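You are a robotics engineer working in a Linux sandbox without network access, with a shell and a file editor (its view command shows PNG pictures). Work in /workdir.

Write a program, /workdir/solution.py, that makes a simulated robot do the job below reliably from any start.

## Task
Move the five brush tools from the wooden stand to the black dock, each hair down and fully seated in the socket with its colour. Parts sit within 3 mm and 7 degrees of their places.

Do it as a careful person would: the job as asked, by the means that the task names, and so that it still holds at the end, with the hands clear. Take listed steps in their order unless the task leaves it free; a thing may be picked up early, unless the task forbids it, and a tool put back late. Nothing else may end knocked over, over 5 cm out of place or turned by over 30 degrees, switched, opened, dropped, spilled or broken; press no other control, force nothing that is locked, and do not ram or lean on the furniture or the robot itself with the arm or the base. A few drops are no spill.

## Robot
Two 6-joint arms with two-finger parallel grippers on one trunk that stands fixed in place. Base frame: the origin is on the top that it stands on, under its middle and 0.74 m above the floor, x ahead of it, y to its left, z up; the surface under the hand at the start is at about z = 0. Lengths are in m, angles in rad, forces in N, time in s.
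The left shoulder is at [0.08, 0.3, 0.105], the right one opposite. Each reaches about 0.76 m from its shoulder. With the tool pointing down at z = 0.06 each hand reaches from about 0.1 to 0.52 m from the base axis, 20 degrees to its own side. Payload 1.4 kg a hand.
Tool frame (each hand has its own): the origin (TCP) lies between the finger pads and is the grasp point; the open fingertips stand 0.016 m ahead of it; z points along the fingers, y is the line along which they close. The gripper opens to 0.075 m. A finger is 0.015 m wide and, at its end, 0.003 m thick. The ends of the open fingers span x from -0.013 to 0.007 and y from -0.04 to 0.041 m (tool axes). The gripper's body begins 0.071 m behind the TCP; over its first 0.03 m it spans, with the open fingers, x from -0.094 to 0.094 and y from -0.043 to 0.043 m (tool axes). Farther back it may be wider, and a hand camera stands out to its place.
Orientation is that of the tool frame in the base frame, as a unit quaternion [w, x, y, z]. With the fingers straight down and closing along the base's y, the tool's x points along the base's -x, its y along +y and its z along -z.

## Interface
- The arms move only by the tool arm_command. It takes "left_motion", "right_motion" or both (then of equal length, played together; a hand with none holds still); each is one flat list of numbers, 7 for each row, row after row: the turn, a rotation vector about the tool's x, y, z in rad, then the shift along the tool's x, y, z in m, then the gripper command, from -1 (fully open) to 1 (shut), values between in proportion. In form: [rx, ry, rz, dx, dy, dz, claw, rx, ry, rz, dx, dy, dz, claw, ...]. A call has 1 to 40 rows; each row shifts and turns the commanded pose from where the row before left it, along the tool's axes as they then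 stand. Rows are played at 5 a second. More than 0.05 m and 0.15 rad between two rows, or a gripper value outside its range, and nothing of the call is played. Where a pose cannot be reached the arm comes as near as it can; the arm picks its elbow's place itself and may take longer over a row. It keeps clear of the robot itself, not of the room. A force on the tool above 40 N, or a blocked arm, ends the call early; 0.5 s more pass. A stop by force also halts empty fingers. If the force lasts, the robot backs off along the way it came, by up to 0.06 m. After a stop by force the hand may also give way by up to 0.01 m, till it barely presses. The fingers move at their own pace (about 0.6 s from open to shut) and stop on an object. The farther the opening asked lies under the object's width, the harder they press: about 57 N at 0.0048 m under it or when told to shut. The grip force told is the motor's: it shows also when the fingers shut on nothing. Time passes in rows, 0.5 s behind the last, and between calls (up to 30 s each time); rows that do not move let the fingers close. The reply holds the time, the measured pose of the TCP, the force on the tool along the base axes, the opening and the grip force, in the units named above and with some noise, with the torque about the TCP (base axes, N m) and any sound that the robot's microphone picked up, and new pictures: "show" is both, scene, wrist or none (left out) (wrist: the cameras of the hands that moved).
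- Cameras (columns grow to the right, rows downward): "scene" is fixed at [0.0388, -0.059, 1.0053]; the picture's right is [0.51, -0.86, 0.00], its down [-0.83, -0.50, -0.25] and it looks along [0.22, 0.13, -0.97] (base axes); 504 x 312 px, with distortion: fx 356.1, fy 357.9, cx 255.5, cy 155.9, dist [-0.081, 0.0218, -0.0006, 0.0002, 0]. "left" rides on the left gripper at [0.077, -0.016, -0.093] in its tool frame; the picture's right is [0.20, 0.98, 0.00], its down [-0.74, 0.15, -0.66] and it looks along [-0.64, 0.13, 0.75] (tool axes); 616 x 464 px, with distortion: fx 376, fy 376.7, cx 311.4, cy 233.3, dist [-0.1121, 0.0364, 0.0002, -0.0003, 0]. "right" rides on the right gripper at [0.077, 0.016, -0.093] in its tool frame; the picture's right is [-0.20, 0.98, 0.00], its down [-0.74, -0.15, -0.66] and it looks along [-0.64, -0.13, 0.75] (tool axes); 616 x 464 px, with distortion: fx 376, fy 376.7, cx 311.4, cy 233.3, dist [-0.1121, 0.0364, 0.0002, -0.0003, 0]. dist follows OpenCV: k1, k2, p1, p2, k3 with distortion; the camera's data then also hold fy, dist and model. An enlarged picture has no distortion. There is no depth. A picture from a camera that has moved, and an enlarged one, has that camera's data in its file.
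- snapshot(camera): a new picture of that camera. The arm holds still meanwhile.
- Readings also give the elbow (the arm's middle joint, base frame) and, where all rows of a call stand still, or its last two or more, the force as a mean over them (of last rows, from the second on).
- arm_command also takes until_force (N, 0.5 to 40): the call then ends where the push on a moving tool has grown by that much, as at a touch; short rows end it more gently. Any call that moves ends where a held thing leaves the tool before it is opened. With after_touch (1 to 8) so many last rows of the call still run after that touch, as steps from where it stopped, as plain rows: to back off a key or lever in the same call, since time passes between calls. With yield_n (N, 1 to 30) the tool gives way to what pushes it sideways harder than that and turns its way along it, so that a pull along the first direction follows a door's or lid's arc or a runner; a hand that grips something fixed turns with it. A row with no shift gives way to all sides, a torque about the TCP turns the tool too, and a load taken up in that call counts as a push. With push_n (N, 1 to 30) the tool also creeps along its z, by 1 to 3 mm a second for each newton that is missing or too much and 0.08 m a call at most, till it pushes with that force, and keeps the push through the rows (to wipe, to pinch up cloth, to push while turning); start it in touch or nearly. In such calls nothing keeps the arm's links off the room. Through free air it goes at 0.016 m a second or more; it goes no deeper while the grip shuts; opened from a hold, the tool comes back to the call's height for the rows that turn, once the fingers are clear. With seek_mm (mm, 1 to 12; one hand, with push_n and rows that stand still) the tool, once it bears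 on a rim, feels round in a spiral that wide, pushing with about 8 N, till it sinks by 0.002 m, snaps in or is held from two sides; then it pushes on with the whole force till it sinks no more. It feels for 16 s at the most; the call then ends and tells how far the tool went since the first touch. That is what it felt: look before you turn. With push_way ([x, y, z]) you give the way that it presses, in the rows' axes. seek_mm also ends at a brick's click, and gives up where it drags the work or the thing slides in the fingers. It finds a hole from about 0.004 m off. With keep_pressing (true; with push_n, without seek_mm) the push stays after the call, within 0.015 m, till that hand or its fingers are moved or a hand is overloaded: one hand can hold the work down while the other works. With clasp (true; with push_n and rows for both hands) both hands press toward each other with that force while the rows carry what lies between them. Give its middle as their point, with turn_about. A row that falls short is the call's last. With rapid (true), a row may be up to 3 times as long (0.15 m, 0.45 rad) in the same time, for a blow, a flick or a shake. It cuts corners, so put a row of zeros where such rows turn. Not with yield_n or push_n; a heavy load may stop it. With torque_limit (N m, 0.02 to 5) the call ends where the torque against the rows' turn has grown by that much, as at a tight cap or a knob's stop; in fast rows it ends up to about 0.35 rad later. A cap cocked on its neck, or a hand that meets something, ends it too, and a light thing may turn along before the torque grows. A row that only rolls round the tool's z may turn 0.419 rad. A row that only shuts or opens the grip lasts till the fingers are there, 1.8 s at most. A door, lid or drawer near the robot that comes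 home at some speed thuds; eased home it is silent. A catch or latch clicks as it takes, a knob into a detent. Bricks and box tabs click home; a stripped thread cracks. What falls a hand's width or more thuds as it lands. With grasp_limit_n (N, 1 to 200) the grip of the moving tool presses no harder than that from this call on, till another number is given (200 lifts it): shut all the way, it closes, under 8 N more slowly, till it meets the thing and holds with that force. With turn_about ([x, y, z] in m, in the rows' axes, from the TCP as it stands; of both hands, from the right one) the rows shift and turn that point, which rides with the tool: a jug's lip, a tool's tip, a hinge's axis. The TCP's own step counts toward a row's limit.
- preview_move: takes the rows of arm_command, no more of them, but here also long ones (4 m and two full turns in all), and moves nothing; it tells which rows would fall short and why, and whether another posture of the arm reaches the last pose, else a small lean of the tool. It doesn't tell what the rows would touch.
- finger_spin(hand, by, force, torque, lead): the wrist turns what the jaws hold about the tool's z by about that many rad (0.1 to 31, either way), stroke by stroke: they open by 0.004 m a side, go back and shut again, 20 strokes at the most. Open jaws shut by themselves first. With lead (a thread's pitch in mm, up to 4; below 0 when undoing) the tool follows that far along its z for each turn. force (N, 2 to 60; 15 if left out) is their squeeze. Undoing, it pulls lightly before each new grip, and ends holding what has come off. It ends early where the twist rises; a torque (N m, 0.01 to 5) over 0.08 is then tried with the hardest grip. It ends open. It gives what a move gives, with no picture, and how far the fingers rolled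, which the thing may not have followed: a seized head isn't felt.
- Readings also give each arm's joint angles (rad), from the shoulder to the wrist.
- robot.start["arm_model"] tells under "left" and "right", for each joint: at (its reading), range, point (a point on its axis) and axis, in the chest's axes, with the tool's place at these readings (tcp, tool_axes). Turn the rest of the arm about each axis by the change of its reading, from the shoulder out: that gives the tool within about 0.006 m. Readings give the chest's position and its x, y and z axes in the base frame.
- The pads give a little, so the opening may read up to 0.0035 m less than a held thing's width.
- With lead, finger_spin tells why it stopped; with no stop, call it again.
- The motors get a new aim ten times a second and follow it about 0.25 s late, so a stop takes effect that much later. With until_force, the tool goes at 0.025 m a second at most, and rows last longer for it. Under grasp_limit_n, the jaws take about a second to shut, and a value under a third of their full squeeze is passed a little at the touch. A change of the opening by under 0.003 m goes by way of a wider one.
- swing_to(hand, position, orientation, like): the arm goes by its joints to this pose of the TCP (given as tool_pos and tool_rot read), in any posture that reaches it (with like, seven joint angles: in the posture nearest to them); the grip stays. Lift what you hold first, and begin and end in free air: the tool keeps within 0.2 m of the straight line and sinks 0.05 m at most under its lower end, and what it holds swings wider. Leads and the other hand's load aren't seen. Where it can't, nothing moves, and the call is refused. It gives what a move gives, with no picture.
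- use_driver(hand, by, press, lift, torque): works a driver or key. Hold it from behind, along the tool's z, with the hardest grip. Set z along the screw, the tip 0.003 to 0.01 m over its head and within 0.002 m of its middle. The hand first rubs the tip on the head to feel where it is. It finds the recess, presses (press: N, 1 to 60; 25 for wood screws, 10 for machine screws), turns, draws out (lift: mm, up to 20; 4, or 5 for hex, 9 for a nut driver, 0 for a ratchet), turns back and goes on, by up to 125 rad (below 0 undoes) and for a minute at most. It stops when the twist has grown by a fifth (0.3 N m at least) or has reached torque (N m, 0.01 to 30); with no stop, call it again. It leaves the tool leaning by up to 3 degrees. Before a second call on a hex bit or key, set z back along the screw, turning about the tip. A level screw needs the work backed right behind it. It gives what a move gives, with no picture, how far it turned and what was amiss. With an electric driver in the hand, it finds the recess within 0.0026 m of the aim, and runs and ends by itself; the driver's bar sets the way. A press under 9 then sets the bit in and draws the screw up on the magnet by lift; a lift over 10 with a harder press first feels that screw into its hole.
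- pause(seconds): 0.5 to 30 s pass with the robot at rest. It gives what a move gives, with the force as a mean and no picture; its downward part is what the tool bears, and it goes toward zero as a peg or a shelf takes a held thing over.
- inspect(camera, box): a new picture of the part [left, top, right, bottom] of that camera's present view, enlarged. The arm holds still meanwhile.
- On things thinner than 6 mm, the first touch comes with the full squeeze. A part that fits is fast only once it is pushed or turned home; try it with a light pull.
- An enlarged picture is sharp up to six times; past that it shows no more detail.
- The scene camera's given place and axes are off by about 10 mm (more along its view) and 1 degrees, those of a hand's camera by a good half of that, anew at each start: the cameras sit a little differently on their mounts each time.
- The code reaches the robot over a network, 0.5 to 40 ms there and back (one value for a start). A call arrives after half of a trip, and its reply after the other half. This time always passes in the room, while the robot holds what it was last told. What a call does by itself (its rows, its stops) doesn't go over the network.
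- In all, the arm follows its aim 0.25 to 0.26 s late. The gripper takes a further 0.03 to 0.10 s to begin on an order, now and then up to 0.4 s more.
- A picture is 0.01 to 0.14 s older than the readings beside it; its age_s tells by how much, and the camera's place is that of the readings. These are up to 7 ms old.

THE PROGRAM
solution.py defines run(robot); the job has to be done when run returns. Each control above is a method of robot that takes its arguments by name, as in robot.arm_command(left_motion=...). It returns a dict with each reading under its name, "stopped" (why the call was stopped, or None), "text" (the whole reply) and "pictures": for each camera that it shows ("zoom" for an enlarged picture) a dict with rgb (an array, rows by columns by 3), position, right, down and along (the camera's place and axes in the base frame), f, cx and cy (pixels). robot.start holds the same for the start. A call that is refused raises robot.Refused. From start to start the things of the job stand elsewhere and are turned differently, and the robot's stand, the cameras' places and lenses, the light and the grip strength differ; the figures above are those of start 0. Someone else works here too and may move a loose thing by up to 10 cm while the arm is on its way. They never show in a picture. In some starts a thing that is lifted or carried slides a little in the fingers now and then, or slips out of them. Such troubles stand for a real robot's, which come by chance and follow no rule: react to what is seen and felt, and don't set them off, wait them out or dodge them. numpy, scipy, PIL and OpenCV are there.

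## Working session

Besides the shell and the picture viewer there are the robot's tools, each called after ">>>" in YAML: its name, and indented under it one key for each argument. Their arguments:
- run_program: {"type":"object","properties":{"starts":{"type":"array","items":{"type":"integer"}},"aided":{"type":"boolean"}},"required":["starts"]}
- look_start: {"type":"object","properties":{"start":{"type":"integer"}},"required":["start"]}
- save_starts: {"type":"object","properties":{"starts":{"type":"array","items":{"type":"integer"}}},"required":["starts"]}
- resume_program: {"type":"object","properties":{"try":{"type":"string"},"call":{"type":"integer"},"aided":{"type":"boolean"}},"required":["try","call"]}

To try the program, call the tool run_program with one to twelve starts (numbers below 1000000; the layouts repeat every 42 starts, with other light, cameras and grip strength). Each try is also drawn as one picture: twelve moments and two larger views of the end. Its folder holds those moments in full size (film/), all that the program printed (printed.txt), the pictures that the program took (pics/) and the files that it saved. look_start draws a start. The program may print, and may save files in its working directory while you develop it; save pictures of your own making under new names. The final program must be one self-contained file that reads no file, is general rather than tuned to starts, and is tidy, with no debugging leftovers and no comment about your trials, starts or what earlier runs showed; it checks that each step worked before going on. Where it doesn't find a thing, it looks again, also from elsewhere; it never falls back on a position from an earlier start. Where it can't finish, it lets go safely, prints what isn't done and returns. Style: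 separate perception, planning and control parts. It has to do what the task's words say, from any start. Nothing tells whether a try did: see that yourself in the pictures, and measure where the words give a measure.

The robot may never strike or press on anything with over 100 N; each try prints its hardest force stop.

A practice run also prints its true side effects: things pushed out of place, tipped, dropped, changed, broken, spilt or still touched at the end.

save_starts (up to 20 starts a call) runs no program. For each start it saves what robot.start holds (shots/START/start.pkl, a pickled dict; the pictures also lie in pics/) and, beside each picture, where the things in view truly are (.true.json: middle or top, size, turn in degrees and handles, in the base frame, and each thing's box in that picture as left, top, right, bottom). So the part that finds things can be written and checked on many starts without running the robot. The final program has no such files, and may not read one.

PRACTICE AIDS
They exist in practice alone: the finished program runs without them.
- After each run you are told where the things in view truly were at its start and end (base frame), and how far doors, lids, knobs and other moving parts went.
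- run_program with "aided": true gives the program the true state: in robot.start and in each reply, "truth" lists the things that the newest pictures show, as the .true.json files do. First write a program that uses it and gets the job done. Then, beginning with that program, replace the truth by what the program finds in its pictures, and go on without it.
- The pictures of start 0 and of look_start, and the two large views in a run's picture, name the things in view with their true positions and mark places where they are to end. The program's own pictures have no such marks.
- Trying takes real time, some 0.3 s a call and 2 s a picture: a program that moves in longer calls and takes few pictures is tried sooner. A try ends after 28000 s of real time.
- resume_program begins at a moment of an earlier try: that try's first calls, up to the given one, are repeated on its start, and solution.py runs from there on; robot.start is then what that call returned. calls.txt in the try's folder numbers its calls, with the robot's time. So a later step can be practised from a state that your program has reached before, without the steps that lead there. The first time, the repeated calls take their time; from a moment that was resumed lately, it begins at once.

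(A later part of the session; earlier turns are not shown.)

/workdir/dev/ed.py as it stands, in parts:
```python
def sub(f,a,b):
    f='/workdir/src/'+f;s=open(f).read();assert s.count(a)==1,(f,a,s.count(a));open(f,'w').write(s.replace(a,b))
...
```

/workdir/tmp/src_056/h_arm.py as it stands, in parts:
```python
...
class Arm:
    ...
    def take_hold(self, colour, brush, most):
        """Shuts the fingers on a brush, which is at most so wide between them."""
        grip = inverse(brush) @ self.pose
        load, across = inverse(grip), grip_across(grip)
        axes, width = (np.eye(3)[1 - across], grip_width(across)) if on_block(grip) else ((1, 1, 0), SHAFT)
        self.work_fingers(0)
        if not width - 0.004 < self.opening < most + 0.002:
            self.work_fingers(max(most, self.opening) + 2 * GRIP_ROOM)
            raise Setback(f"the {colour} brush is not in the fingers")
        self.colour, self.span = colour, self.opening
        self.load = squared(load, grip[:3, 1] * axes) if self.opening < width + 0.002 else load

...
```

```bash
cd /workdir; wc -l runs/059_start5045/dbg.txt; grep -v "play . 0 z" runs/059_start5045/dbg.txt | sed -n '/GATHER/,$p' | head -150
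```

```text
719 runs/059_start5045/dbg.txt
[199 1083] GATHER white
[199 1083] TAKE right ('ferrule', -120, 'w 0.007 cost 3.80')
[200 1088]     play r 20 z 0.1603 lag [ 0.1 -0.2 -0.5  3.  -1.   1.2] [0.0, 0.4, 0.6] 0.0252 
[201 1091]     play r 2 z 0.0948 lag [ 0.3 -0.2 -0.3  3.3 -1.3  0.7] [0.1, 0.7, 0.2] 0.0252 {'until_force': 15.0}
[201 1091] SIGHT_LOOSE white
[203 1093]     play r 3 z 0.0562 lag [ 0.1 -0.1 -0.4  1.7 -0.6  1.1] [-0.4, -0.3, 0.3] 0.0309 {'until_force': 15.0}
[204 1094]     play r 1 z 0.0550 lag [ 0.1  0.1 -0.2  1.3 -0.2  0.7] [0.0, 0.2, -0.1] 0.0309 
[204 1094]   settled [-0.   0.2 -0.2] 0.2
[204 1094] SIGHT_LOOSE white
[206 1096] STOPPED stopped in row 2 (right hand): the force on the tool changed by as much as was asked; the commanded pose now lies on the row's line, as far along as the tool got
[206 1096]     play r 2 z 0.0266 lag [0. 0. 0. 0. 0. 0.] [-0.8, 1.2, -0.9] 0.0309 {'until_force': 15.0}
[207 1098]     play r 3 z 0.0271 lag [-0.2  0.  -0.1  0.4 -0.5  0.5] [-0.4, -0.2, 0.1] 0.0102 
[208 1099]     play r 3 z 0.0270 lag [-0.1  0.1 -0.   0.5 -0.5  0.4] [0.6, -0.5, -0.2] 0.0221 
[208 1099] SETBACK in take_hold : the white brush is not in the fingers
[208 1099] TAKE_BACK
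[209 1105]     play r 11 z 0.1640 lag [-0.7 -0.4 -0.3 -0.2 -0.1  0.1] [-0.3, 0.8, -0.8] 0.0221 {'until_force': 30.0}
[209 1105] MOVE None
[209 1105] SURVEY stand
[209 1105] LOOK_AT left 0
[210 1112]     play r 17 z 0.2511 lag [-0.2 -0.5  0.1 -0.7 -0.3  1.3] [0.7, 0.3, 1.8] 0.0221 
[211 1116]     play l 21 z 0.2672 lag [ 0.2  0.1  0.3 -2.6  1.7  0.4] [-0.3, 0.1, -0.6] 0.0751 
[212 1116]   table 0.90 [0.229, 0.073] -102
[212 1116]   fixture 1.00 186 [-0.1 -0.5  1.8  4.5 -0.1 -0.3]
[212 1116]   blocks {}
[212 1116]   fixture 1.00 186 [ 0.  0.  0.  0. -0.  0.]
[212 1116]   blocks {}
[212 1116]   fixture 1.00 186 [ 0.  0. -0.  0. -0.  0.]
[212 1116]   blocks {}
[212 1116]   fixture 1.00 186 [ 0. -0.  0. -0.  0. -0.]
[212 1116] LOOK_AT left 1
[214 1126]     play l 43 z 0.2515 lag [-0.1  0.1 -0.3 -3.1  1.3  1.3] [0.9, -0.4, -0.1] 0.0751 
[215 1126]   table 0.91 [0.229, 0.064] -98
[215 1126]   fixture 1.00 211 [ 0.3 -0.  -1.6 -5.2  0.4  1.1]
[215 1126]   blocks {}
[215 1126]   fixture 1.00 211 [ 0. -0.  0. -0. -0. -0.]
[215 1126]   blocks {}
[215 1126]   fixture 1.00 211 [-0.  0. -0.  0.  0. -0.]
[215 1126]   blocks {}
[215 1126]   fixture 1.00 211 [ 0. -0. -0. -0. -0.  0.]
[215 1126] LOOK_AT left 2
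[216 1132]     play l 23 z 0.2140 lag [-0.  -0.2  0.  -0.4  1.7  1.4] [1.0, 0.1, 0.6] 0.0751 
[217 1132]   table 0.65 [0.229, 0.064] -100
[217 1132]   fixture 1.00 173 [-0.4 -0.2 -0.1 -5.6 -1.1 -0. ]
[217 1132]   blocks {}
[217 1132]   fixture 1.00 173 [-0. -0. -0. -0.  0. -0.]
[217 1132]   blocks {}
[217 1132]   fixture 1.00 173 [ 0.  0.  0.  0. -0. -0.]
[217 1132]   blocks {}
[217 1132]   fixture 1.00 173 [-0. -0. -0. -0.  0. -0.]
[217 1132] SURVEY dock
[217 1132] LOOK_AT right 0
[218 1137]     play l 20 z 0.2477 lag [ 0.5  0.3 -0.2 -2.9  0.3 -2.2] [-0.5, -0.9, -1.3] 0.0751 
[219 1143]     play r 26 z 0.3763 lag [ 0.2  0.1  0.1 -1.3  0.6  0.5] [-1.0, -0.3, -1.1] 0.0751 
[220 1143]   fixture 0.96 234 [-0.3 -0.3 -0.2  0.   0.7  0.6]
[220 1143]   blocks {'green': (2, 0), 'blue': (3, 0)}
[220 1143]   fixture 0.95 228 [-0.  -0.  -0.  -0.   0.  -0.1]
[220 1143]   blocks {'green': (2, 0), 'blue': (3, 0)}
[220 1143]   fixture 0.95 228 [ 0. -0.  0. -0. -0. -0.]
[220 1143]   blocks {'green': (2, 0), 'blue': (3, 0)}
[220 1143]   fixture 0.95 228 [ 0.  0.  0.  0. -0.  0.]
[220 1143] LOOK_AT right 1
[221 1145]     play r 6 z 0.2515 lag [ 0.5  0.4  0.2 -1.3 -0.3  1. ] [-0.2, 0.7, 0.5] 0.0751 
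[222 1145]   fixture 0.95 332 [ 0.1 -0.3 -0.6  2.2  0.5 -0.6]
[222 1145]   blocks {'red': (0, 0), 'yellow': (1, 0), 'green': (2, 0), 'blue': (3, 0)}
[222 1145]   fixture 0.95 331 [ 0. -0. -0.  0.  0. -0.]
[222 1145]   blocks {'red': (0, 0), 'yellow': (1, 0), 'green': (2, 0), 'blue': (3, 0)}
[222 1145]   fixture 0.95 332 [-0. -0.  0.  0.  0. -0.]
[222 1145]   blocks {'red': (0, 0), 'yellow': (1, 0), 'green': (2, 0), 'blue': (3, 0)}
[222 1145]   fixture 0.95 332 [ 0.  0. -0.  0. -0.  0.]
[222 1145] MOVE None
[222 1145] RECOVER white
[222 1145] FIND_LOOSE white
[222 1145] LOOK_AT right 0
[224 1158]     play r 44 z 0.1893 lag [-0.4  0.1 -0.7  0.   0.4  0.1] [0.1, 0.5, 0.0] 0.0751 
[225 1158] LOOK_AT right 1
[226 1165]     play r 20 z 0.2352 lag [ 0.  -0.3 -0.1 -0.8  0.6 -1.1] [-0.3, 0.0, -1.1] 0.0751 
[227 1165]   spot 1 1.05 ([0.31, -0.283, 0.018], 'axis', [0.62, 0.78, 0.0], 'xz -1.00')
[227 1165]   spot 1 0.96 ([0.507, -0.226, 0.033], 'axis', [0.84, -0.06, -0.53], 'xz 0.85')
[227 1165] EXAMINE white
[227 1165] LOOK_AT right 0
[228 1172]     play r 7 z 0.2031 lag [-0.3 -0.5 -0.4  0.3 -1.   0.4] [0.2, -0.1, -0.1] 0.0751 
[229 1172]   spot 1 0.95 ([0.512, -0.227, 0.024], 'axis', [0.82, -0.07, -0.56], 'xz 0.82')
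[229 1172]   spot 1 1.05 ([0.311, -0.285, 0.014], 'axis', [0.6, 0.8, 0.0], 'xz 0.00')
[229 1172] LOOK_AT right 1
[230 1184]     play r 32 z 0.1883 lag [ 0.4  0.2  0.  -1.5 -0.1 -0.7] [0.0, 0.4, 0.8] 0.0751 
[231 1184]   spot 1 0.97 ([0.539, -0.195, 0.022], 'axis', [0.81, 0.34, -0.48], 'xz 0.87')
[231 1184]   spot 1 1.03 ([0.31, -0.278, 0.018], 'axis', [0.7, 0.72, 0.0], 'xz 1.00')
[231 1184]   spot 1 0.97 ([0.533, -0.195, 0.023], 'axis', [0.79, 0.36, -0.5], 'xz 0.86')
[231 1184]   spot 2 1.02 ([0.311, -0.281, 0.018], 'axis', [0.66, 0.75, 0.0], 'xz -1.00')
[231 1184] LOOK_AT right 2
[232 1194]     play r 18 z 0.1892 lag [ 0.3 -0.5 -0.5  0.6  0.9  1.4] [0.3, -0.2, -1.9] 0.0751 
[233 1194]   spot 1 0.97 ([0.527, -0.23, 0.024], 'axis', [0.85, -0.13, -0.5], 'xz 0.86')
[233 1194]   spot 1 1.06 ([0.312, -0.286, 0.014], 'axis', [0.67, 0.74, 0.0], 'xz -0.00')
[233 1194]   spot 1 1.01 ([0.534, -0.231, 0.022], 'axis', [0.85, -0.13, -0.51], 'xz 0.85')
[233 1194]   spot 3 1.03 ([0.312, -0.281, 0.018], 'axis', [0.65, 0.76, 0.0], 'xz -1.00')
[233 1194] FOUND True ([0.312, -0.281, 0.018], 'axis', [0.65, 0.76, 0.0], 'xz -1.00') [([0.3, -0.287, 0.022], 90, 49.0)]
[233 1194] TAKE None
[233 1194] MOVE None
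[233 1194] RECOVER white
[233 1194] FIND_LOOSE white
[233 1194] LOOK_AT right 0
[234 1211]     play r 23 z 0.1890 lag [-0.3  0.4 -0.5 -1.1  0.5 -0.2] [0.8, 0.4, 0.0] 0.0751 
[235 1211] LOOK_AT right 1
[236 1217]     play r 20 z 0.2358 lag [-0.2 -0.1 -0.1 -2.9  1.4 -0.5] [-0.6, -0.6, -0.9] 0.0751 
[237 1217]   spot 1 1.05 ([0.301, -0.281, 0.028], 'axis', [0.62, 0.78, 0.04], 'xz 0.41')
[237 1217]   spot 1 1.01 ([0.519, -0.226, 0.027], 'axis', [0.82, -0.08, -0.57], 'xz -0.82')
[237 1217] EXAMINE white
[237 1217] LOOK_AT right 0
[238 1224]     play r 7 z 0.2024 lag [-0.5 -0.7 -0.3  0.3  0.7 -0.2] [1.3, 1.2, 0.5] 0.0751 
[239 1224]   spot 1 0.95 ([0.518, -0.227, 0.024], 'axis', [0.83, -0.07, -0.55], 'xz 0.83')
[239 1224]   spot 1 1.01 ([0.293, -0.275, 0.037], 'axis', [0.55, 0.83, 0.13], 'xz 0.96')
[239 1224] LOOK_AT right 1
[240 1232]     play r 10 z 0.1874 lag [ 0.  -0.3 -0.1 -1.2  0.2 -0.4] [-0.5, -0.1, -0.9] 0.0751 
[241 1232]   spot 1 0.94 ([0.53, -0.232, 0.027], 'axis', [0.85, -0.12, -0.52], 'xz 0.84')
[241 1232]   spot 1 1.09 ([0.306, -0.283, 0.025], 'axis', [0.65, 0.76, 0.02], 'xz 0.42')
[241 1232]   spot 1 0.95 ([0.515, -0.231, 0.034], 'axis', [0.86, -0.11, -0.5], 'xz 0.86')
[241 1232] LOOK_AT right 2
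[242 1241]     play r 18 z 0.1893 lag [ 0.5  0.2 -0.1 -1.   0.5  0.3] [0.4, 0.4, 1.1] 0.0751 
[243 1241]   spot 1 0.98 ([0.539, -0.199, 0.02], 'axis', [0.81, 0.32, -0.49], 'xz 0.86')
[243 1241]   spot 1 1.08 ([0.309, -0.28, 0.018], 'axis', [0.71, 0.71, 0.0], 'xz -1.00')
[243 1241]   spot 1 0.97 ([0.538, -0.199, 0.023], 'axis', [0.8, 0.34, -0.5], 'xz 0.86')
[243 1241]   spot 2 1.06 ([0.307, -0.28, 0.018], 'axis', [0.65, 0.76, 0.0], 'xz 1.00')
[243 1241] FOUND True ([0.307, -0.28, 0.018], 'axis', [0.65, 0.76, 0.0], 'xz 1.00') [([0.3, -0.287, 0.022], 90, 49.0)]
[244 1249]     play r 3 z 0.1891 lag [ 0.5  0.2 -0.1 -1.1  0.7  0.1] [-1.1, 0.5, 0.0] 0.0252 
[245 1249]   way out [-0.039, -0.046, 0.001]
[245 1249] GATHER white
[245 1249] TAKE right ('ferrule', -120, 'w 0.007 cost 4.62')
[247 1258]     play r 41 z 0.1587 lag [-0.6  0.1 -0.5 -0.1 -0.4 -0.4] [0.7, -1.2, 0.3] 0.0252 
[248 1261]     play r 2 z 0.0940 lag [-0.4  0.1 -0.3  1.4 -1.  -0. ] [-0.5, 0.5, 0.2] 0.0252 {'until_force': 15.0}
[248 1261] SIGHT_LOOSE white
[250 1264]     play r 3 z 0.0549 lag [-0.6 -0.  -0.3  0.9 -0.5 -0.2] [-0.3, -0.8, 0.9] 0.0309 {'until_force': 15.0}
[250 1264]   settled [ 0.9 -0.6 -0.3] 0.7
[250 1264] SIGHT_LOOSE white
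[252 1266]     play r 2 z 0.0264 lag [-0.4  0.2 -0.3  0.1  0.9  1.6] [0.5, -0.1, -0.1] 0.0309 {'until_force': 15.0}
[252 1266]   settled [0.1 0.9 1.5] 0.5
[253 1267]     play r 3 z 0.0256 lag [-0.4  0.2 -0.3  0.1  0.8  0.8] [0.1, -0.6, 0.7] 0.0102 
[254 1268]     play r 3 z 0.0256 lag [-0.4  0.2 -0.3  0.1  0.6  0.8] [0.7, 0.2, 0.2] 0.0221 
[254 1268] SETBACK in take_hold : the white brush is not in the fingers
[254 1268] TAKE_BACK
[255 1274]     play r 11 z 0.1621 lag [-0.4 -0.4 -0.2 -0.6  0.5 -1.8] [-0.5, -0.2, 0.2] 0.0221 {'until_force': 30.0}
[255 1274] MOVE None
[255 1274] SURVEY stand
[255 1274] LOOK_AT left 0
[256 1280]     play r 17 z 0.2498 lag [-0.4 -0.3  0.3  0.4  0.5 -0.1] [0.0, -0.3, -0.2] 0.0221 
[257 1286]     play l 24 z 0.2665 lag [ 0.1 -0.1  0.1 -2.3  1.5 -0.2] [-1.4, 0.3, -1.3] 0.0751 
[258 1286]   table 0.95 [0.229, 0.067] -102
[258 1286]   fixture 1.00 187 [-0.1 -0.3  2.  -1.2 -0.8 -0.4]
[258 1286]   blocks {}
[258 1286]   fixture 1.00 187 [ 0. -0.  0. -0. -0.  0.]
[258 1286]   blocks {}
```

```bash
cd /workdir; cat src/b_shapes.py | sed -n 1,130p; cat dev/solution_slide.py; cat dev/solution_resume.py
```

```text
# ---------------------------------------------------------------- shapes of the things

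COLOURS = ("red", "yellow", "green", "blue", "white")
SURFACES = COLOURS + ("shaded", "paint", "wood", "not wood", "dark", "any")

# A brush's frame lies under the middle of its block, x along the long side. The frames of the
# stand and the dock lie in the middle of their top faces, x along the long side.
BLOCK = (0.036, 0.028, 0.034)
TENON = (0.024, 0.016, 0.012)
BLOCK_MIDDLE = np.array([0, 0, BLOCK[2] / 2])
KNOB = 0.0036
KNOB_TOP = 0.0414
FERRULE_DROP = 0.0254
BRUSH_DROP = 0.0635
SHAFT = 0.007

TOP = 0.082
STAND = (0.23, 0.12)
STAND_BOARD = 0.012
DOCK = (0.308, 0.056)
DOCK_PLATE = 0.012
DOCK_LEG = 0.008
DOCK_FOOT = (0.348, 0.069, 0.003)
SOCKET_PITCH = 0.058
LABEL = (0.040, 0.0128)
OPENINGS = {
    "stand": np.array([(-0.075, 0.032, 0), (0, 0.032, 0), (0.075, 0.032, 0), (-0.0375, -0.032, 0), (0.0375, -0.032, 0)]),
    "dock": np.array([(index * SOCKET_PITCH, 0, 0) for index in range(-2, 3)]),
}

FULL_OPENING = 0.075
# Outline of the finger on the +y side in tool axes, y counted from its inner face: up the inner
# edge, over the tip and down the outer edge.
FINGER_OUTLINE = np.array([
    (-0.0441, 0.0003, -0.0346), (-0.0075, -0.0003, 0.0134), (0.0030, 0.0, 0.0159),
    (0.0065, 0.0019, 0.0160), (0.0072, 0.0066, -0.0134), (0.0081, 0.0169, -0.0405)])
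FINGER_ROOT = np.array([(0.009, 0.027, -0.058), (0.009, 0.0, -0.058), (-0.065, 0.0, -0.062), (-0.065, 0.027, -0.062)])
# The finger's back, which sweeps out like a sail where the hand's camera cannot see it; y is its thickness.
FINGER_BACK = np.array([(-0.0075, 0.002, 0.0134), (-0.045, 0.011, -0.031), (-0.06, 0.015, -0.04),
                        (-0.087, 0.02, -0.051), (-0.089, 0.02, -0.066)])
# Where the left hand's camera is meant to sit on its gripper; the right one is its mirror image.
LEFT_MOUNT = frame(Rotation.from_matrix(np.array([[0.202, 0.979, 0.0], [-0.739, 0.152, -0.657],
                                                  [-0.643, 0.133, 0.754]]).T).as_matrix(), (0.0775, -0.0161, -0.0932))
MOUNTS = {"left": LEFT_MOUNT, "right": np.diag([1.0, -1, 1, 1]) @ LEFT_MOUNT @ np.diag([-1.0, 1, 1, 1])}


class Box:
    """A box of one surface, with edges rounded by some radius. Without a surface it only hides things."""

    def __init__(self, surface, size, middle, rounding=0.0, pose=None, outlined=True):
        self.surface, self.half, self.rounding, self.outlined = surface, np.array(size) / 2, rounding, outlined
        self.pose = frame(place=middle) if pose is None else pose @ frame(place=middle)
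        self.into = inverse(self.pose)

    def placed(self, pose):
        return Box(self.surface, 2 * self.half, (0, 0, 0), self.rounding, pose @ self.pose, self.outlined)

    def corners(self):
        return moved(self.pose, np.array(list(itertools.product((-1, 1), repeat=3))) * self.half)

    def entry(self, eye, points):
        """Where the rays from eye to points enter the box, as a share of their length; else inf."""
        start = moved(self.into, eye)
        rays = moved(self.into, points) - start
        rays[np.abs(rays) < 1e-9] = 1e-9
        half = self.half - 0.4 * self.rounding
        one, other = (-half - start) / rays, (half - start) / rays
        near, far = np.minimum(one, other).max(axis=-1), np.maximum(one, other).min(axis=-1)
        return np.where((near < far) & (far > 0), near, np.inf)

    def distance(self, points):
        """How far the points lie outside the box; below zero inside."""
        beyond = np.abs(moved(self.into, points)) - self.half + self.rounding
        return np.linalg.norm(np.maximum(beyond, 0), axis=-1) + np.minimum(beyond.max(axis=-1), 0) - self.rounding

    def outline(self, eye):
        """Its silhouette from eye, as (start, end, outward, surface) lines."""
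        start = moved(self.into, eye)
        core = self.half - self.rounding
        for axis, one, other in itertools.product(range(3), (-1, 1), (-1, 1)):
            first, second = (axis + 1) % 3, (axis + 2) % 3
            if (one * start[first] > self.half[first]) == (other * start[second] > self.half[second]):
                continue
            corner, along = np.zeros(3), np.eye(3)[axis]
            corner[[first, second]] = one * core[first], other * core[second]
            outward = np.cross(along, corner - start)
            outward *= np.sign(outward @ corner) / np.linalg.norm(outward)
            corner += self.rounding * outward
            yield (moved(self.pose, corner - core[axis] * along), moved(self.pose, corner + core[axis] * along),
                   self.pose[:3, :3] @ outward, self.surface)


TABLE = Box(None, (3, 3, 0.1), (0, 0, -0.05))


class Shape:
    """What a camera sees of a thing: boxes, lines drawn on their faces, and spots of known surface."""

    def __init__(self, boxes=(), lines=(), spots=()):
        self.boxes, self.lines, self.spots = list(boxes), list(lines), list(spots)

    def placed(self, pose):
        rot = pose[:3, :3]
        return Shape([box.placed(pose) for box in self.boxes],
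                     [(moved(pose, start), moved(pose, end), rot @ outward, surface, rot @ normal)
                      for start, end, outward, surface, normal in self.lines],
                     [(moved(pose, point), surface) for point, surface in self.spots])

    def __add__(self, other):
        return Shape(self.boxes + other.boxes, self.lines + other.lines, self.spots + other.spots)

    def edges(self, eye):
        """Lines to be expected from eye, as (start, end, outward, surface)."""
        for box in self.boxes:
            if box.surface and box.outlined:
                yield from box.outline(eye)
        for start, end, outward, surface, normal in self.lines:
            sight = eye - start
            if sight @ normal > 0.15 * np.linalg.norm(sight):
                yield start, end, outward, surface


def block_shape(colour):
    """A brush as far as it shows when it sits in a hole or socket."""
    spots = [(np.array([x, y, z]), colour) for x in (-0.012, 0.012) for y in (-0.009, 0.009) for z in (0.012, 0.028)]
    return Shape([Box(colour, BLOCK, (0, 0, BLOCK[2] / 2), 0.002)], spots=spots)


def head_shape(colour):
    """A brush's block with the tenon under it."""
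import sys
sys.path.insert(0,'/workdir/dev')
from exp_slide import run
import sys,pickle
sys.path.insert(0,'/workdir/dev')
import dbg,P
FIRST='/workdir/shots/5045/start.pkl';COLOUR,PLACE='white',(0.28,-0.33,0)
class Resumed:
    def __init__(s,r):
        first=pickle.load(open(FIRST,'rb'))
        s.r=r;s.start={**first,**r.start,'pictures':first['pictures']}
    def __getattr__(s,n): return getattr(s.r,n)
init=P.Job.__init__
def begin(job,robot):
    init(job,robot);job.world.put('stand',P.upright((0.23,0.07,0),-1.73));job.world.loose[COLOUR]=P.frame(place=PLACE)
    for arm in job.arms.values(): arm.set_opening(P.FULL_OPENING)
P.Job.__init__=begin
def run(robot): dbg.run(Resumed(robot))
```

```bash
cd /workdir; sed -n 130,220p src/b_shapes.py; cat dev/exp_slide.py; ls runs/059_start5045/pics | tail -50 | head -30; grep -n "opening\|0.00[0-9][0-9] *$" runs/*/dbg.txt 2>/dev/null | grep "play" | awk '{print $NF}' | sort | uniq -c | sort -k2 | head -30
```

```text
    """A brush's block with the tenon under it."""
    return block_shape(colour) + Shape([Box(colour, np.add(TENON, (0, 0, 0.006)), (0, 0, 0.003 - TENON[2] / 2), 0.0025)])


def brush_shape(colour):
    shaft = Box(None, (SHAFT, SHAFT, BRUSH_DROP - TENON[2]), (0, 0, -(BRUSH_DROP + TENON[2]) / 2))
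    return head_shape(colour) + Shape([shaft])


def held_shape(colour, eye):
    """A brush with the lines across it, from knob to hair, that tell how it leans toward or away from the eye."""
    axis = int(abs(eye[1]) > abs(eye[0]))
    front, across, up = np.sign(eye[axis]) * np.eye(3)[axis], np.eye(3)[1 - axis], np.eye(3)[2]
    half, lines = BLOCK[axis] / 2, []
    for forward, height, width in (
            (0, KNOB_TOP, 0.002), (KNOB / 2, BLOCK[2], 0.002), (0.0004 - half, BLOCK[2], 0.02),
            (half - 0.0005, BLOCK[2] + 0.0003, 0.02), (half, 0.0008, 0.02),
            (TENON[axis] / 2 - 0.0007, 0.0003 - TENON[2], 0.01), (SHAFT / 2, -FERRULE_DROP, 0.003), (0, -BRUSH_DROP, 0.002)):
        middle = forward * front + height * up
        lines.append((middle - across * width / 2, middle + across * width / 2, up, "any", front))
    return head_shape(colour) + Shape(lines=lines)


def unknown_block_shape():
    """A block of any colour that may be turned any way."""
    spots = [(np.array([x, y, z]), "paint") for x in (-0.008, 0.008) for y in (-0.008, 0.008) for z in (0.012, 0.03)]
    return Shape([Box(None, (0.04, 0.04, BLOCK[2]), (0, 0, BLOCK[2] / 2))], spots=spots)


def stand_shape():
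    length, width = STAND
    boxes = [Box("wood", (length, width, STAND_BOARD), (0, 0, z)) for z in (-STAND_BOARD / 2, STAND_BOARD / 2 - TOP)]
    boxes += [Box("wood", (STAND_BOARD, width, TOP), (side * (length - STAND_BOARD) / 2, 0, -TOP / 2))
              for side in (-1, 1)]
    spots = [(np.array([x, y, 0]), "wood") for x in np.linspace(-0.108, 0.108, 7) for y in (-0.054, 0, 0.054)]
    around = [(x, y) for x in np.linspace(-0.1, 0.1, 5) for y in (-0.073, 0.073)]
    around += [(x, y) for x in (-0.128, 0.128) for y in (-0.045, 0, 0.045)]
    return Shape(boxes, spots=spots + [(np.array([x, y, 0]), "not wood") for x, y in around])


def dock_shape(colours):
    """The dock, with a label wrapped over the plate's rim on both sides of each socket."""
    length, width = DOCK
    boxes = [Box("dark", (length, width, DOCK_PLATE), (0, 0, -DOCK_PLATE / 2), outlined=False),
             Box("dark", DOCK_FOOT, (0, 0, DOCK_FOOT[2] / 2 - TOP))]
    boxes += [Box("dark", (DOCK_LEG, width, TOP), (side * (length - DOCK_LEG) / 2, 0, -TOP / 2)) for side in (-1, 1)]
    along, across, up = np.eye(3)
    cuts = [-length / 2, *(x + end * LABEL[0] / 2 for x in OPENINGS["dock"][:, 0] for end in (-1, 1)), length / 2]
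    surfaces = ["dark", *(surface for colour in colours for surface in (colour, "dark"))]
    lines, spots = [], []
    for (start, end, surface), out in itertools.product(zip(cuts, cuts[1:], surfaces), (-across, across)):
        rim = np.outer((start, end), along) + out * width / 2
        inner, lower = rim - out * LABEL[1], rim - up * DOCK_PLATE
        lines += [(*lower, -up, surface, out), (*rim, out, surface, -out)]
        spots += [(point, surface) for point in np.linspace(*(rim + inner) / 2, 5)[1::2]]
        if surface != "dark":
            lines.append((*inner, -out, surface, up))
            for corner, outward in enumerate((-along, along)):
                lines += [(inner[corner], rim[corner], outward, surface, up), (lower[corner], rim[corner], outward, surface, out)]
    spots += [(socket + side * along * SOCKET_PITCH / 3, "dark") for socket in OPENINGS["dock"] for side in (-1, 1)]
    return Shape(boxes, lines, spots)


def fingers_shape(opening, eye):
    """The outlines of both fingers, in tool axes, as the hand's camera at eye sees them."""
    lines = []
    for side in (-1, 1):
        outline = finger_corners(side, opening)[:len(FINGER_OUTLINE)]
        for start, end in zip(outline, outline[1:]):
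            outward = np.cross(end - start, start - eye)
            outward *= np.sign(outward @ (start - outline.mean(axis=0))) / np.linalg.norm(outward)
            lines.append((start, end, outward, "dark", (eye - start) / np.linalg.norm(eye - start)))
    return Shape(lines=lines)


def finger_corners(side, opening):
    return (np.vstack([FINGER_OUTLINE, FINGER_ROOT]) + (0, opening / 2, 0)) * (1, side, 1)


def hand_spheres(mount, opening):
    """Middles (tool axes) and radii of spheres that cover the hand and some room around it, the camera's first."""
    spheres = [(*moved(mount, (0, 0, -back)), 0.024) for back in (0, 0.012)]
    spheres += [(*point, 0.016) for point in np.linspace(mount[:3, 3], (0, 0, -0.1), 5)]
    spheres += [(x, y, -0.086, 0.024) for x in (-0.08, -0.04, 0) for y in (-0.03, 0, 0.03)]
    spheres += [(-0.044, 0, z, 0.05) for z in (-0.13, -0.17)]
    for line in (np.vstack([FINGER_OUTLINE[1:], FINGER_ROOT[:2]]), FINGER_BACK, FINGER_BACK * (1, 0, 1)):
        for start, end in zip(line, line[1:]):
            points = np.linspace(start, end, math.ceil(math.dist(start, end) / 0.01), False)
            spheres += [(x, side * (y + opening / 2), z, 0.0025) for x, y, z in points for side in (-1, 1)]
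    spheres = np.array(spheres)
    return spheres[:, :3], spheres[:, 3]
"""Practice only: the full job, with brushes gripped too high as if they had slid down in the fingers."""
import dbg,P
from P import *
DONE=set();grasp=P.Job.grasp
def high(job,arm,colour,block,grip):
    if colour not in DONE:
        DONE.add(colour);rng=np.random.default_rng(int(abs(job.world.state[24])*1e6))
        d=rng.uniform(0.011,0.022);dbg.log('PRACTICE SLIDE',colour,'%.0f'%(d*1e3));block=raised(block,d)
    grasp(job,arm,colour,block,grip)
P.Job.grasp=high
run=dbg.run
402_left.json
402_left.png
405_left.json
405_left.png
408_left.json
408_left.png
411_right.json
411_right.png
413_right.json
413_right.png
416_right.json
416_right.png
418_right.json
418_right.png
420_right.json
420_right.png
422_right.json
422_right.png
425_right.json
425_right.png
427_right.json
427_right.png
429_right.json
429_right.png
431_right.json
431_right.png
433_right.json
433_right.png
435_right.json
435_right.png
      2 0.0039
      1 0.0045
      1 0.0048
      2 0.0051
     11 0.0054
      6 0.0055
      6 0.0056
      9 0.0057
     15 0.0058
      1 0.0059
      1 0.0065
      4 0.0073
```

```bash
cd /workdir; ls runs/059_start5045/pics | awk -F_ '$1>=199 && $1<=256' | grep png; cat dev/sheet.py
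```

```text
200_right.png
202_right.png
206_right.png
208_right.png
210_right.png
213_right.png
216_right.png
219_left.png
223_left.png
225_left.png
227_left.png
230_left.png
233_left.png
235_left.png
238_left.png
240_left.png
244_left.png
246_left.png
250_left.png
253_left.png
255_left.png
import cv2,numpy as np,sys
run,out,cols,*ns=sys.argv[1:];cols=int(cols);ims=[]
for n in ns:
    im=cv2.resize(cv2.imread(f"{run}/pics/{n[:-1]}_{'left' if n[-1]=='l' else 'right'}.png"),(308,232),interpolation=cv2.INTER_AREA);cv2.putText(im,n,(4,16),0,0.55,(0,255,255),2);ims.append(im)
while len(ims)%cols: ims.append(0*ims[0])
cv2.imwrite(out,np.vstack([np.hstack(ims[i:i+cols]) for i in range(0,len(ims),cols)]))
```

```bash
cd /workdir; ls runs/059_start5045/pics | grep png | tr '\n' ' '; ls runs/059_start5045; tail -5 runs/059_start5045/calls.txt
```

```text
171_left.png 175_left.png 177_left.png 181_right.png 183_right.png 185_right.png 188_right.png 190_right.png 193_right.png 195_right.png 197_right.png 200_right.png 202_right.png 206_right.png 208_right.png 210_right.png 213_right.png 216_right.png 219_left.png 223_left.png 225_left.png 227_left.png 230_left.png 233_left.png 235_left.png 238_left.png 240_left.png 244_left.png 246_left.png 250_left.png 253_left.png 255_left.png 259_left.png 261_left.png 264_right.png 266_right.png 270_right.png 272_right.png 276_left.png 279_left.png 282_left.png 284_left.png 287_left.png 289_left.png 292_left.png 295_right.png 298_right.png 300_right.png 304_right.png 306_right.png 308_right.png 310_right.png 312_right.png 315_right.png 318_left.png 320_left.png 323_left.png 325_left.png 329_right.png 332_right.png 334_right.png 337_left.png 341_left.png 343_left.png 346_right.png 349_right.png 355_right.png 359_right.png 366_right.png 370_left.png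 373_left.png 375_left.png 378_right.png 380_right.png 382_right.png 384_right.png 387_right.png 392_right.png 395_right.png 402_left.png 405_left.png 408_left.png 411_right.png 413_right.png 416_right.png 418_right.png 420_right.png 422_right.png 425_right.png 427_right.png 429_right.png 431_right.png 433_right.png 435_right.png 442_right.png 444_right.png 451_left.png 454_left.png 456_left.png 459_right.png 461_right.png 464_right.png 466_right.png 468_right.png calls.txt
dbg.txt
film
film.png
fix.pkl
held.pkl
o003.jpg
o006.jpg
o008.jpg
o013.jpg
o019.jpg
o021.jpg
o065.jpg
o067.jpg
o070.jpg
o106.jpg
o142.jpg
o145.jpg
o147.jpg
o158.jpg
o161.jpg
o167.jpg
o171.jpg
o178.jpg
o181.jpg
o184.jpg
o186.jpg
o189.jpg
o191.jpg
o195.jpg
o197.jpg
o212.jpg
o215.jpg
o217.jpg
o220.jpg
o222.jpg
o231.jpg
o233.jpg
o243.jpg
o258.jpg
o261.jpg
o263.jpg
o266.jpg
o268.jpg
o272.jpg
o274.jpg
pics
printed.txt
rec.pkl
solution.py
410 1331.9 s arm_command
411 1331.9 s snapshot
412 1341.2 s arm_command
413 1341.2 s snapshot
414 1353.5 s arm_command
```

```bash
cd /workdir; python - <<'E'
import cv2,numpy as np
ims=[cv2.imread(f'runs/059_start5045/pics/{n}_right.png') for n in (355,359,392,395)]
cv2.imwrite('tmp/v.png',np.vstack([np.hstack(ims[:2]),np.hstack(ims[2:])]))
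E
```

```text
(no output)
```

View /workdir/tmp/v.png

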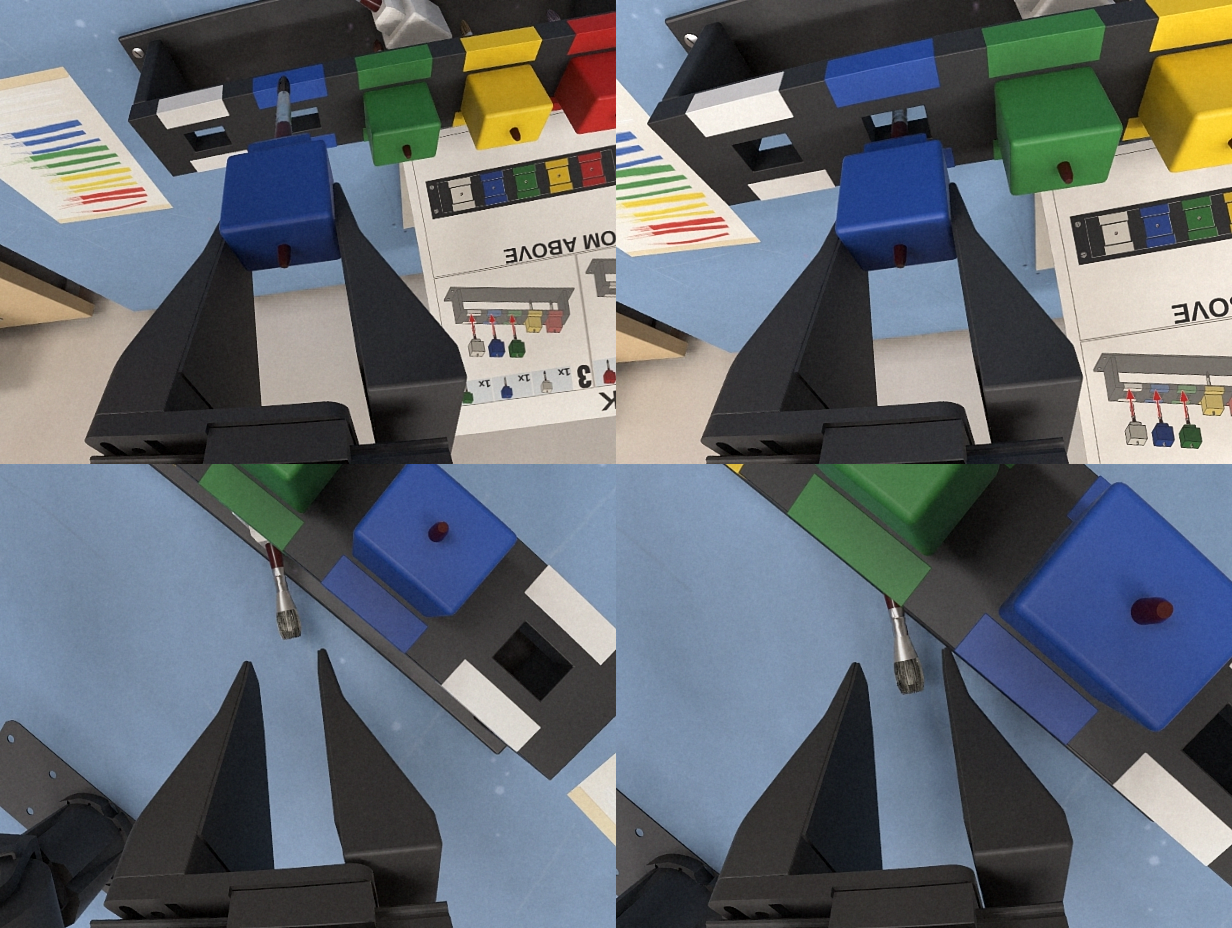

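```bash
cd /workdir/dev && python - <<'E'
from ed import sub
sub('b_shapes.py',"SHAFT = 0.007\n","SHAFT = 0.007\nWIDEST_TUFT = 0.012\n")
sub('h_arm.py',"self.opening < most + 0.002:","self.opening < max(most, WIDEST_TUFT) + 0.002:")
E
cat ed.py; grep -n "WIDEST_TUFT" ../src/*; cat build.py; cat P.py
```

```text
def sub(f,a,b):
    f='/workdir/src/'+f;s=open(f).read();assert s.count(a)==1,(f,a,s.count(a));open(f,'w').write(s.replace(a,b))
def between(f,a,b,new):
    f='/workdir/src/'+f;s=open(f).read();i=s.index(a);j=len(s) if b is None else s.index(b,i+1);open(f,'w').write(s[:i]+new+s[j:])
../src/b_shapes.py:16:WIDEST_TUFT = 0.012
../src/h_arm.py:213:        if not width - 0.004 < self.opening < max(most, WIDEST_TUFT) + 0.002:
import glob,sys
parts=[open(f).read().strip('\n') for f in sorted(glob.glob('/workdir/src/*.py'))]
open(sys.argv[1] if len(sys.argv)>1 else '/workdir/solution.py','w').write('\n\n\n'.join(parts)+'\n')
import glob,pickle,json,sys,time
from scipy.optimize import least_squares
for _f in sorted(glob.glob('/workdir/src/*.py')): exec(compile(open(_f).read(),_f,'exec'))
np.set_printoptions(suppress=True,linewidth=200,precision=2)
def draw(picture,shapes,others=(),scale=2,reach=3,im=None):
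    if im is None: im=cv2.resize((np.clip(picture.rgb[:,:,::-1],0,1)**0.8*255).astype(np.uint8),None,fx=scale,fy=scale,interpolation=cv2.INTER_CUBIC)
    for sh in shapes:
        e=expected_edges(picture,sh,others);px=e.pixels
        if not len(px): continue
        d,f=find_edges(picture,e,reach)
        for p,dd,ff in zip(px,d,f):
            c=(0,255,0) if ff and abs(dd)<1.5 else (0,165,255) if ff else (255,0,255)
            cv2.circle(im,tuple(np.int32(((p+0.5)*scale-0.5)*16)),20,c,-1,cv2.LINE_AA,4)
    return im
def tool_of(r,a):
    q=r[a+'_tool_rot'];return frame(Rotation.from_quat([*q[1:],q[0]]).as_matrix(),r[a+'_tool_pos'])
def fmt(s): return str(np.round(np.r_[np.degrees(s[:3]),np.array(s[3:])*1e3],1))
def sheet(path,ims,cols):
    ims=list(ims)
    while len(ims)%cols: ims.append(np.zeros_like(ims[0]))
    cv2.imwrite(path,np.vstack([np.hstack(ims[r:r+cols]) for r in range(0,len(ims),cols)]))
```

```bash
cd /workdir && cp dev/solution_slide.py solution.py && cat dev/story.sh
```

```text
#!/bin/bash
# short story of the rescues in runs
for d in "$@"; do echo "== $d"; grep -E "\] (TAKE |CLEAR|REFUGE|SETBACK|PRACTICE|STOPPED|LOOK_AT|Traceback|MOVE)|spot|FOUND" $d/dbg.txt | sed -E "s/Seat\(fixture=//; s/, yaw=.*//; s/np.float64//; s/the force on the tool changed by as much as was asked/force/; s/; the commanded pose.*//; s/stopped in //; s/PRACTICE //; s/ brush has slipped.*//; s/\[([0-9]+) [0-9]+\]/\1/; s/'axis'.*//; s/([0-9]\.[0-9]{2})[0-9]{3,}/\1/g; s/'//g" | awk '/LOOK_AT/{n++;next} / spot/{next} /SETBACK in play : the [a-z]*$/{next} /SETBACK in follow : row/{next} {if(n)printf "(%d looks) ",n; n=0; printf "%s | ",$0} END{print ""}'; done
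```

>>> run_program:
  starts: [7039,3,18,29]
  aided: true

```text
start 7039: the program ran to its end; ended at 307 s after 187 calls; force stops 0; side effects: none; picture: runs/060_start7039/film.png
truly, at the start (base frame, m): yellow brush tool middle [0.398, 0.177, 0.071], turned -65.0 degrees; blue brush tool middle [0.316, 0.078, 0.071], turned -150.0 degrees; red brush tool middle [0.385, 0.103, 0.071], turned -20.0 degrees; white brush tool middle [0.329, 0.151, 0.071], turned -120.0 degrees; green brush tool middle [0.372, 0.029, 0.071], turned -40.0 degrees; drying stand middle [0.354, 0.109, 0.041], turned -100.0 degrees; leaflet middle [0.607, -0.105, 0.133], turned -75.0 degrees
truly, at the end (base frame, m): yellow brush tool middle [0.275, -0.132, 0.071], turned -90.0 degrees; blue brush tool middle [0.275, -0.248, 0.071], turned -90.0 degrees; red brush tool middle [0.275, -0.074, 0.071], turned 90.0 degrees; white brush tool middle [0.275, -0.306, 0.071], turned 90.0 degrees; green brush tool middle [0.275, -0.19, 0.071], turned -90.0 degrees; drying stand middle [0.354, 0.109, 0.041], turned -100.0 degrees
Trying again: the white brush has slid far in the fingers
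Trying again: the yellow brush has slid far in the fingers
Trying again: the green brush has slid far in the fingers
Trying again: the blue brush has slid far in the fingers
Trying again: the red brush has slid far in the fingers
All five brushes are seated in their sockets.
real 286 s setbacks 5

start 3: the program ran to its end; ended at 318 s after 187 calls; force stops 0; side effects: none; picture: runs/060_start3/film.png
truly, at the start (base frame, m): yellow brush tool middle [0.438, 0.208, 0.071], turned -70.0 degrees; blue brush tool middle [0.347, 0.116, 0.071], turned -155.0 degrees; red brush tool middle [0.418, 0.135, 0.071], turned -25.0 degrees; white brush tool middle [0.366, 0.188, 0.071], turned -125.0 degrees; green brush tool middle [0.399, 0.063, 0.071], turned -45.0 degrees; drying stand middle [0.387, 0.144, 0.041], turned -105.0 degrees; leaflet middle [0.623, -0.047, 0.133], turned -97.0 degrees
truly, at the end (base frame, m): yellow brush tool middle [0.325, -0.132, 0.071], turned -90.0 degrees; blue brush tool middle [0.325, -0.248, 0.071], turned -90.0 degrees; red brush tool middle [0.325, -0.074, 0.071], turned -89.0 degrees; white brush tool middle [0.325, -0.306, 0.071], turned 89.0 degrees; green brush tool middle [0.325, -0.19, 0.071], turned -89.0 degrees; drying stand middle [0.387, 0.144, 0.041], turned -105.0 degrees
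Trying again: the yellow brush has slid far in the fingers
Trying again: the blue brush has slid far in the fingers
Trying again: the white brush has slid far in the fingers
Trying again: the red brush has slid far in the fingers
All five brushes are seated in their sockets.
real 283 s setbacks 4

start 18: the program ran to its end; ended at 465 s after 231 calls; force stops 0; side effects: none; picture: runs/060_start18/film.png
truly, at the start (base frame, m): yellow brush tool middle [0.302, 0.123, 0.071], turned -73.0 degrees; blue brush tool middle [0.207, 0.036, 0.071], turned -158.0 degrees; red brush tool middle [0.279, 0.052, 0.071], turned -28.0 degrees; white brush tool middle [0.23, 0.107, 0.071], turned -128.0 degrees; green brush tool middle [0.256, -0.02, 0.071], turned -48.0 degrees; leaflet middle [0.597, -0.26, 0.133], turned -88.0 degrees; drying stand middle [0.249, 0.062, 0.041], turned -108.0 degrees
truly, at the end (base frame, m): yellow brush tool middle [0.325, -0.232, 0.071], turned -90.0 degrees; blue brush tool middle [0.325, -0.348, 0.071], turned 90.0 degrees; red brush tool middle [0.325, -0.174, 0.071], turned -89.0 degrees; white brush tool middle [0.325, -0.406, 0.071], turned 90.0 degrees; green brush tool middle [0.325, -0.29, 0.071], turned -90.0 degrees; drying stand middle [0.249, 0.062, 0.041], turned -108.0 degrees
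Trying again: the red brush has slid far in the fingers
Trying again: the green brush has slid far in the fingers
Trying again: the white brush has slid far in the fingers
Trying again: the blue brush has slipped out of the fingers
All five brushes are seated in their sockets.
real 424 s setbacks 4

start 29: the program ran to its end; ended at 698 s after 303 calls; force stops 0; side effects: none; picture: runs/060_start29/film.png
truly, at the start (base frame, m): yellow brush tool middle [0.392, 0.233, 0.071], turned -63.0 degrees; blue brush tool middle [0.313, 0.131, 0.071], turned -148.0 degrees; red brush tool middle [0.382, 0.159, 0.071], turned -18.0 degrees; white brush tool middle [0.324, 0.205, 0.071], turned -118.0 degrees; green brush tool middle [0.371, 0.085, 0.071], turned -38.0 degrees; drying stand middle [0.35, 0.163, 0.041], turned -98.0 degrees; leaflet middle [0.571, -0.028, 0.133], turned -92.0 degrees
truly, at the end (base frame, m): yellow brush tool middle [0.275, -0.132, 0.071], turned -91.0 degrees; blue brush tool middle [0.275, -0.248, 0.071], turned -90.0 degrees; red brush tool middle [0.275, -0.074, 0.071], turned 90.0 degrees; white brush tool middle [0.275, -0.306, 0.071], turned 90.0 degrees; green brush tool middle [0.275, -0.19, 0.071], turned -90.0 degrees; drying stand middle [0.35, 0.163, 0.041], turned -98.0 degrees
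Trying again: the yellow brush has slid far in the fingers
Trying again: the green brush has slid far in the fingers
Trying again: the blue brush has slid far in the fingers
Trying again: the white brush has slid far in the fingers
Trying again: the red brush has slid far in the fingers
Trying again: stopped in row 1 (left hand): the held thing left the tool; the commanded pose is now the measured one
Trying again: the red brush has slipped out of the fingers
Trying again: the red brush has slipped out of the fingers
All five brushes are seated in their sockets.
real 601 s setbacks 8
```

```bash
cd /workdir && cp dev/solution_resume.py solution.py && sed -n '335,375p' runs/059_start5045/calls.txt; head -3 runs/059_start5045/calls.txt
```

```text
335 1072.7 s arm_command
336 1072.7 s snapshot
337 1083.3 s arm_command
338 1083.4 s preview_move
339 1087.9 s arm_command
340 1091.0 s arm_command
341 1091.0 s snapshot
342 1093.4 s arm_command
343 1094.1 s arm_command
344 1094.1 s snapshot
345 1096.4 s arm_command
346 1097.7 s arm_command
347 1099.0 s arm_command
348 1105.0 s arm_command
349 1111.6 s arm_command
350 1116.3 s arm_command
351 1116.3 s snapshot
352 1125.4 s arm_command
353 1126.5 s arm_command
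354 1126.5 s snapshot
355 1132.1 s arm_command
356 1132.1 s snapshot
357 1137.1 s arm_command
358 1142.8 s arm_command
359 1142.8 s snapshot
360 1145.2 s arm_command
361 1145.3 s snapshot
362 1157.1 s arm_command
363 1158.4 s arm_command
364 1158.4 s snapshot
365 1164.9 s arm_command
366 1164.9 s snapshot
367 1171.7 s arm_command
368 1171.7 s snapshot
369 1184.2 s arm_command
370 1184.2 s snapshot
371 1194.1 s arm_command
372 1194.1 s snapshot
373 1210.7 s arm_command
374 1210.8 s snapshot
375 1217.1 s arm_command
1 3.1 s arm_command
2 7.1 s arm_command
3 7.1 s snapshot
```

>>> resume_program:
  try: "runs/059_start5045"
  call: 336
  aided: true

```text
start 5045: the program ran to its end; ended at 2177 s after 302 calls; force stops 0; side effects: none; picture: runs/061_start5045/film.png
truly, at the start (base frame, m): yellow brush tool middle [0.274, 0.139, 0.071], turned -64.0 degrees; blue brush tool middle [0.192, 0.039, 0.071], turned -149.0 degrees; red brush tool middle [0.261, 0.065, 0.071], turned -19.0 degrees; white brush tool middle [0.204, 0.113, 0.071], turned -119.0 degrees; green brush tool middle [0.249, -0.009, 0.071], turned -39.0 degrees; leaflet middle [0.528, -0.055, 0.133], turned -86.0 degrees; drying stand middle [0.23, 0.07, 0.041], turned -99.0 degrees
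truly, at the end (base frame, m): yellow brush tool middle [0.325, -0.232, 0.071], turned -89.0 degrees; blue brush tool middle [0.325, -0.348, 0.071], turned 90.0 degrees; red brush tool middle [0.325, -0.174, 0.071], turned -90.0 degrees; white brush tool middle [0.091, -0.375, 0.014], turned 34.0 degrees; green brush tool middle [0.325, -0.29, 0.071], turned 90.0 degrees; drying stand middle [0.23, 0.07, 0.041], turned -99.0 degrees
Trying again: the white brush does not lie where it seemed to
Trying again: something is in the hand's way
Trying again: something is in the hand's way
Trying again: the white brush has slipped out of the fingers
Not seated in the dock: white
real 903 s setbacks 4
```

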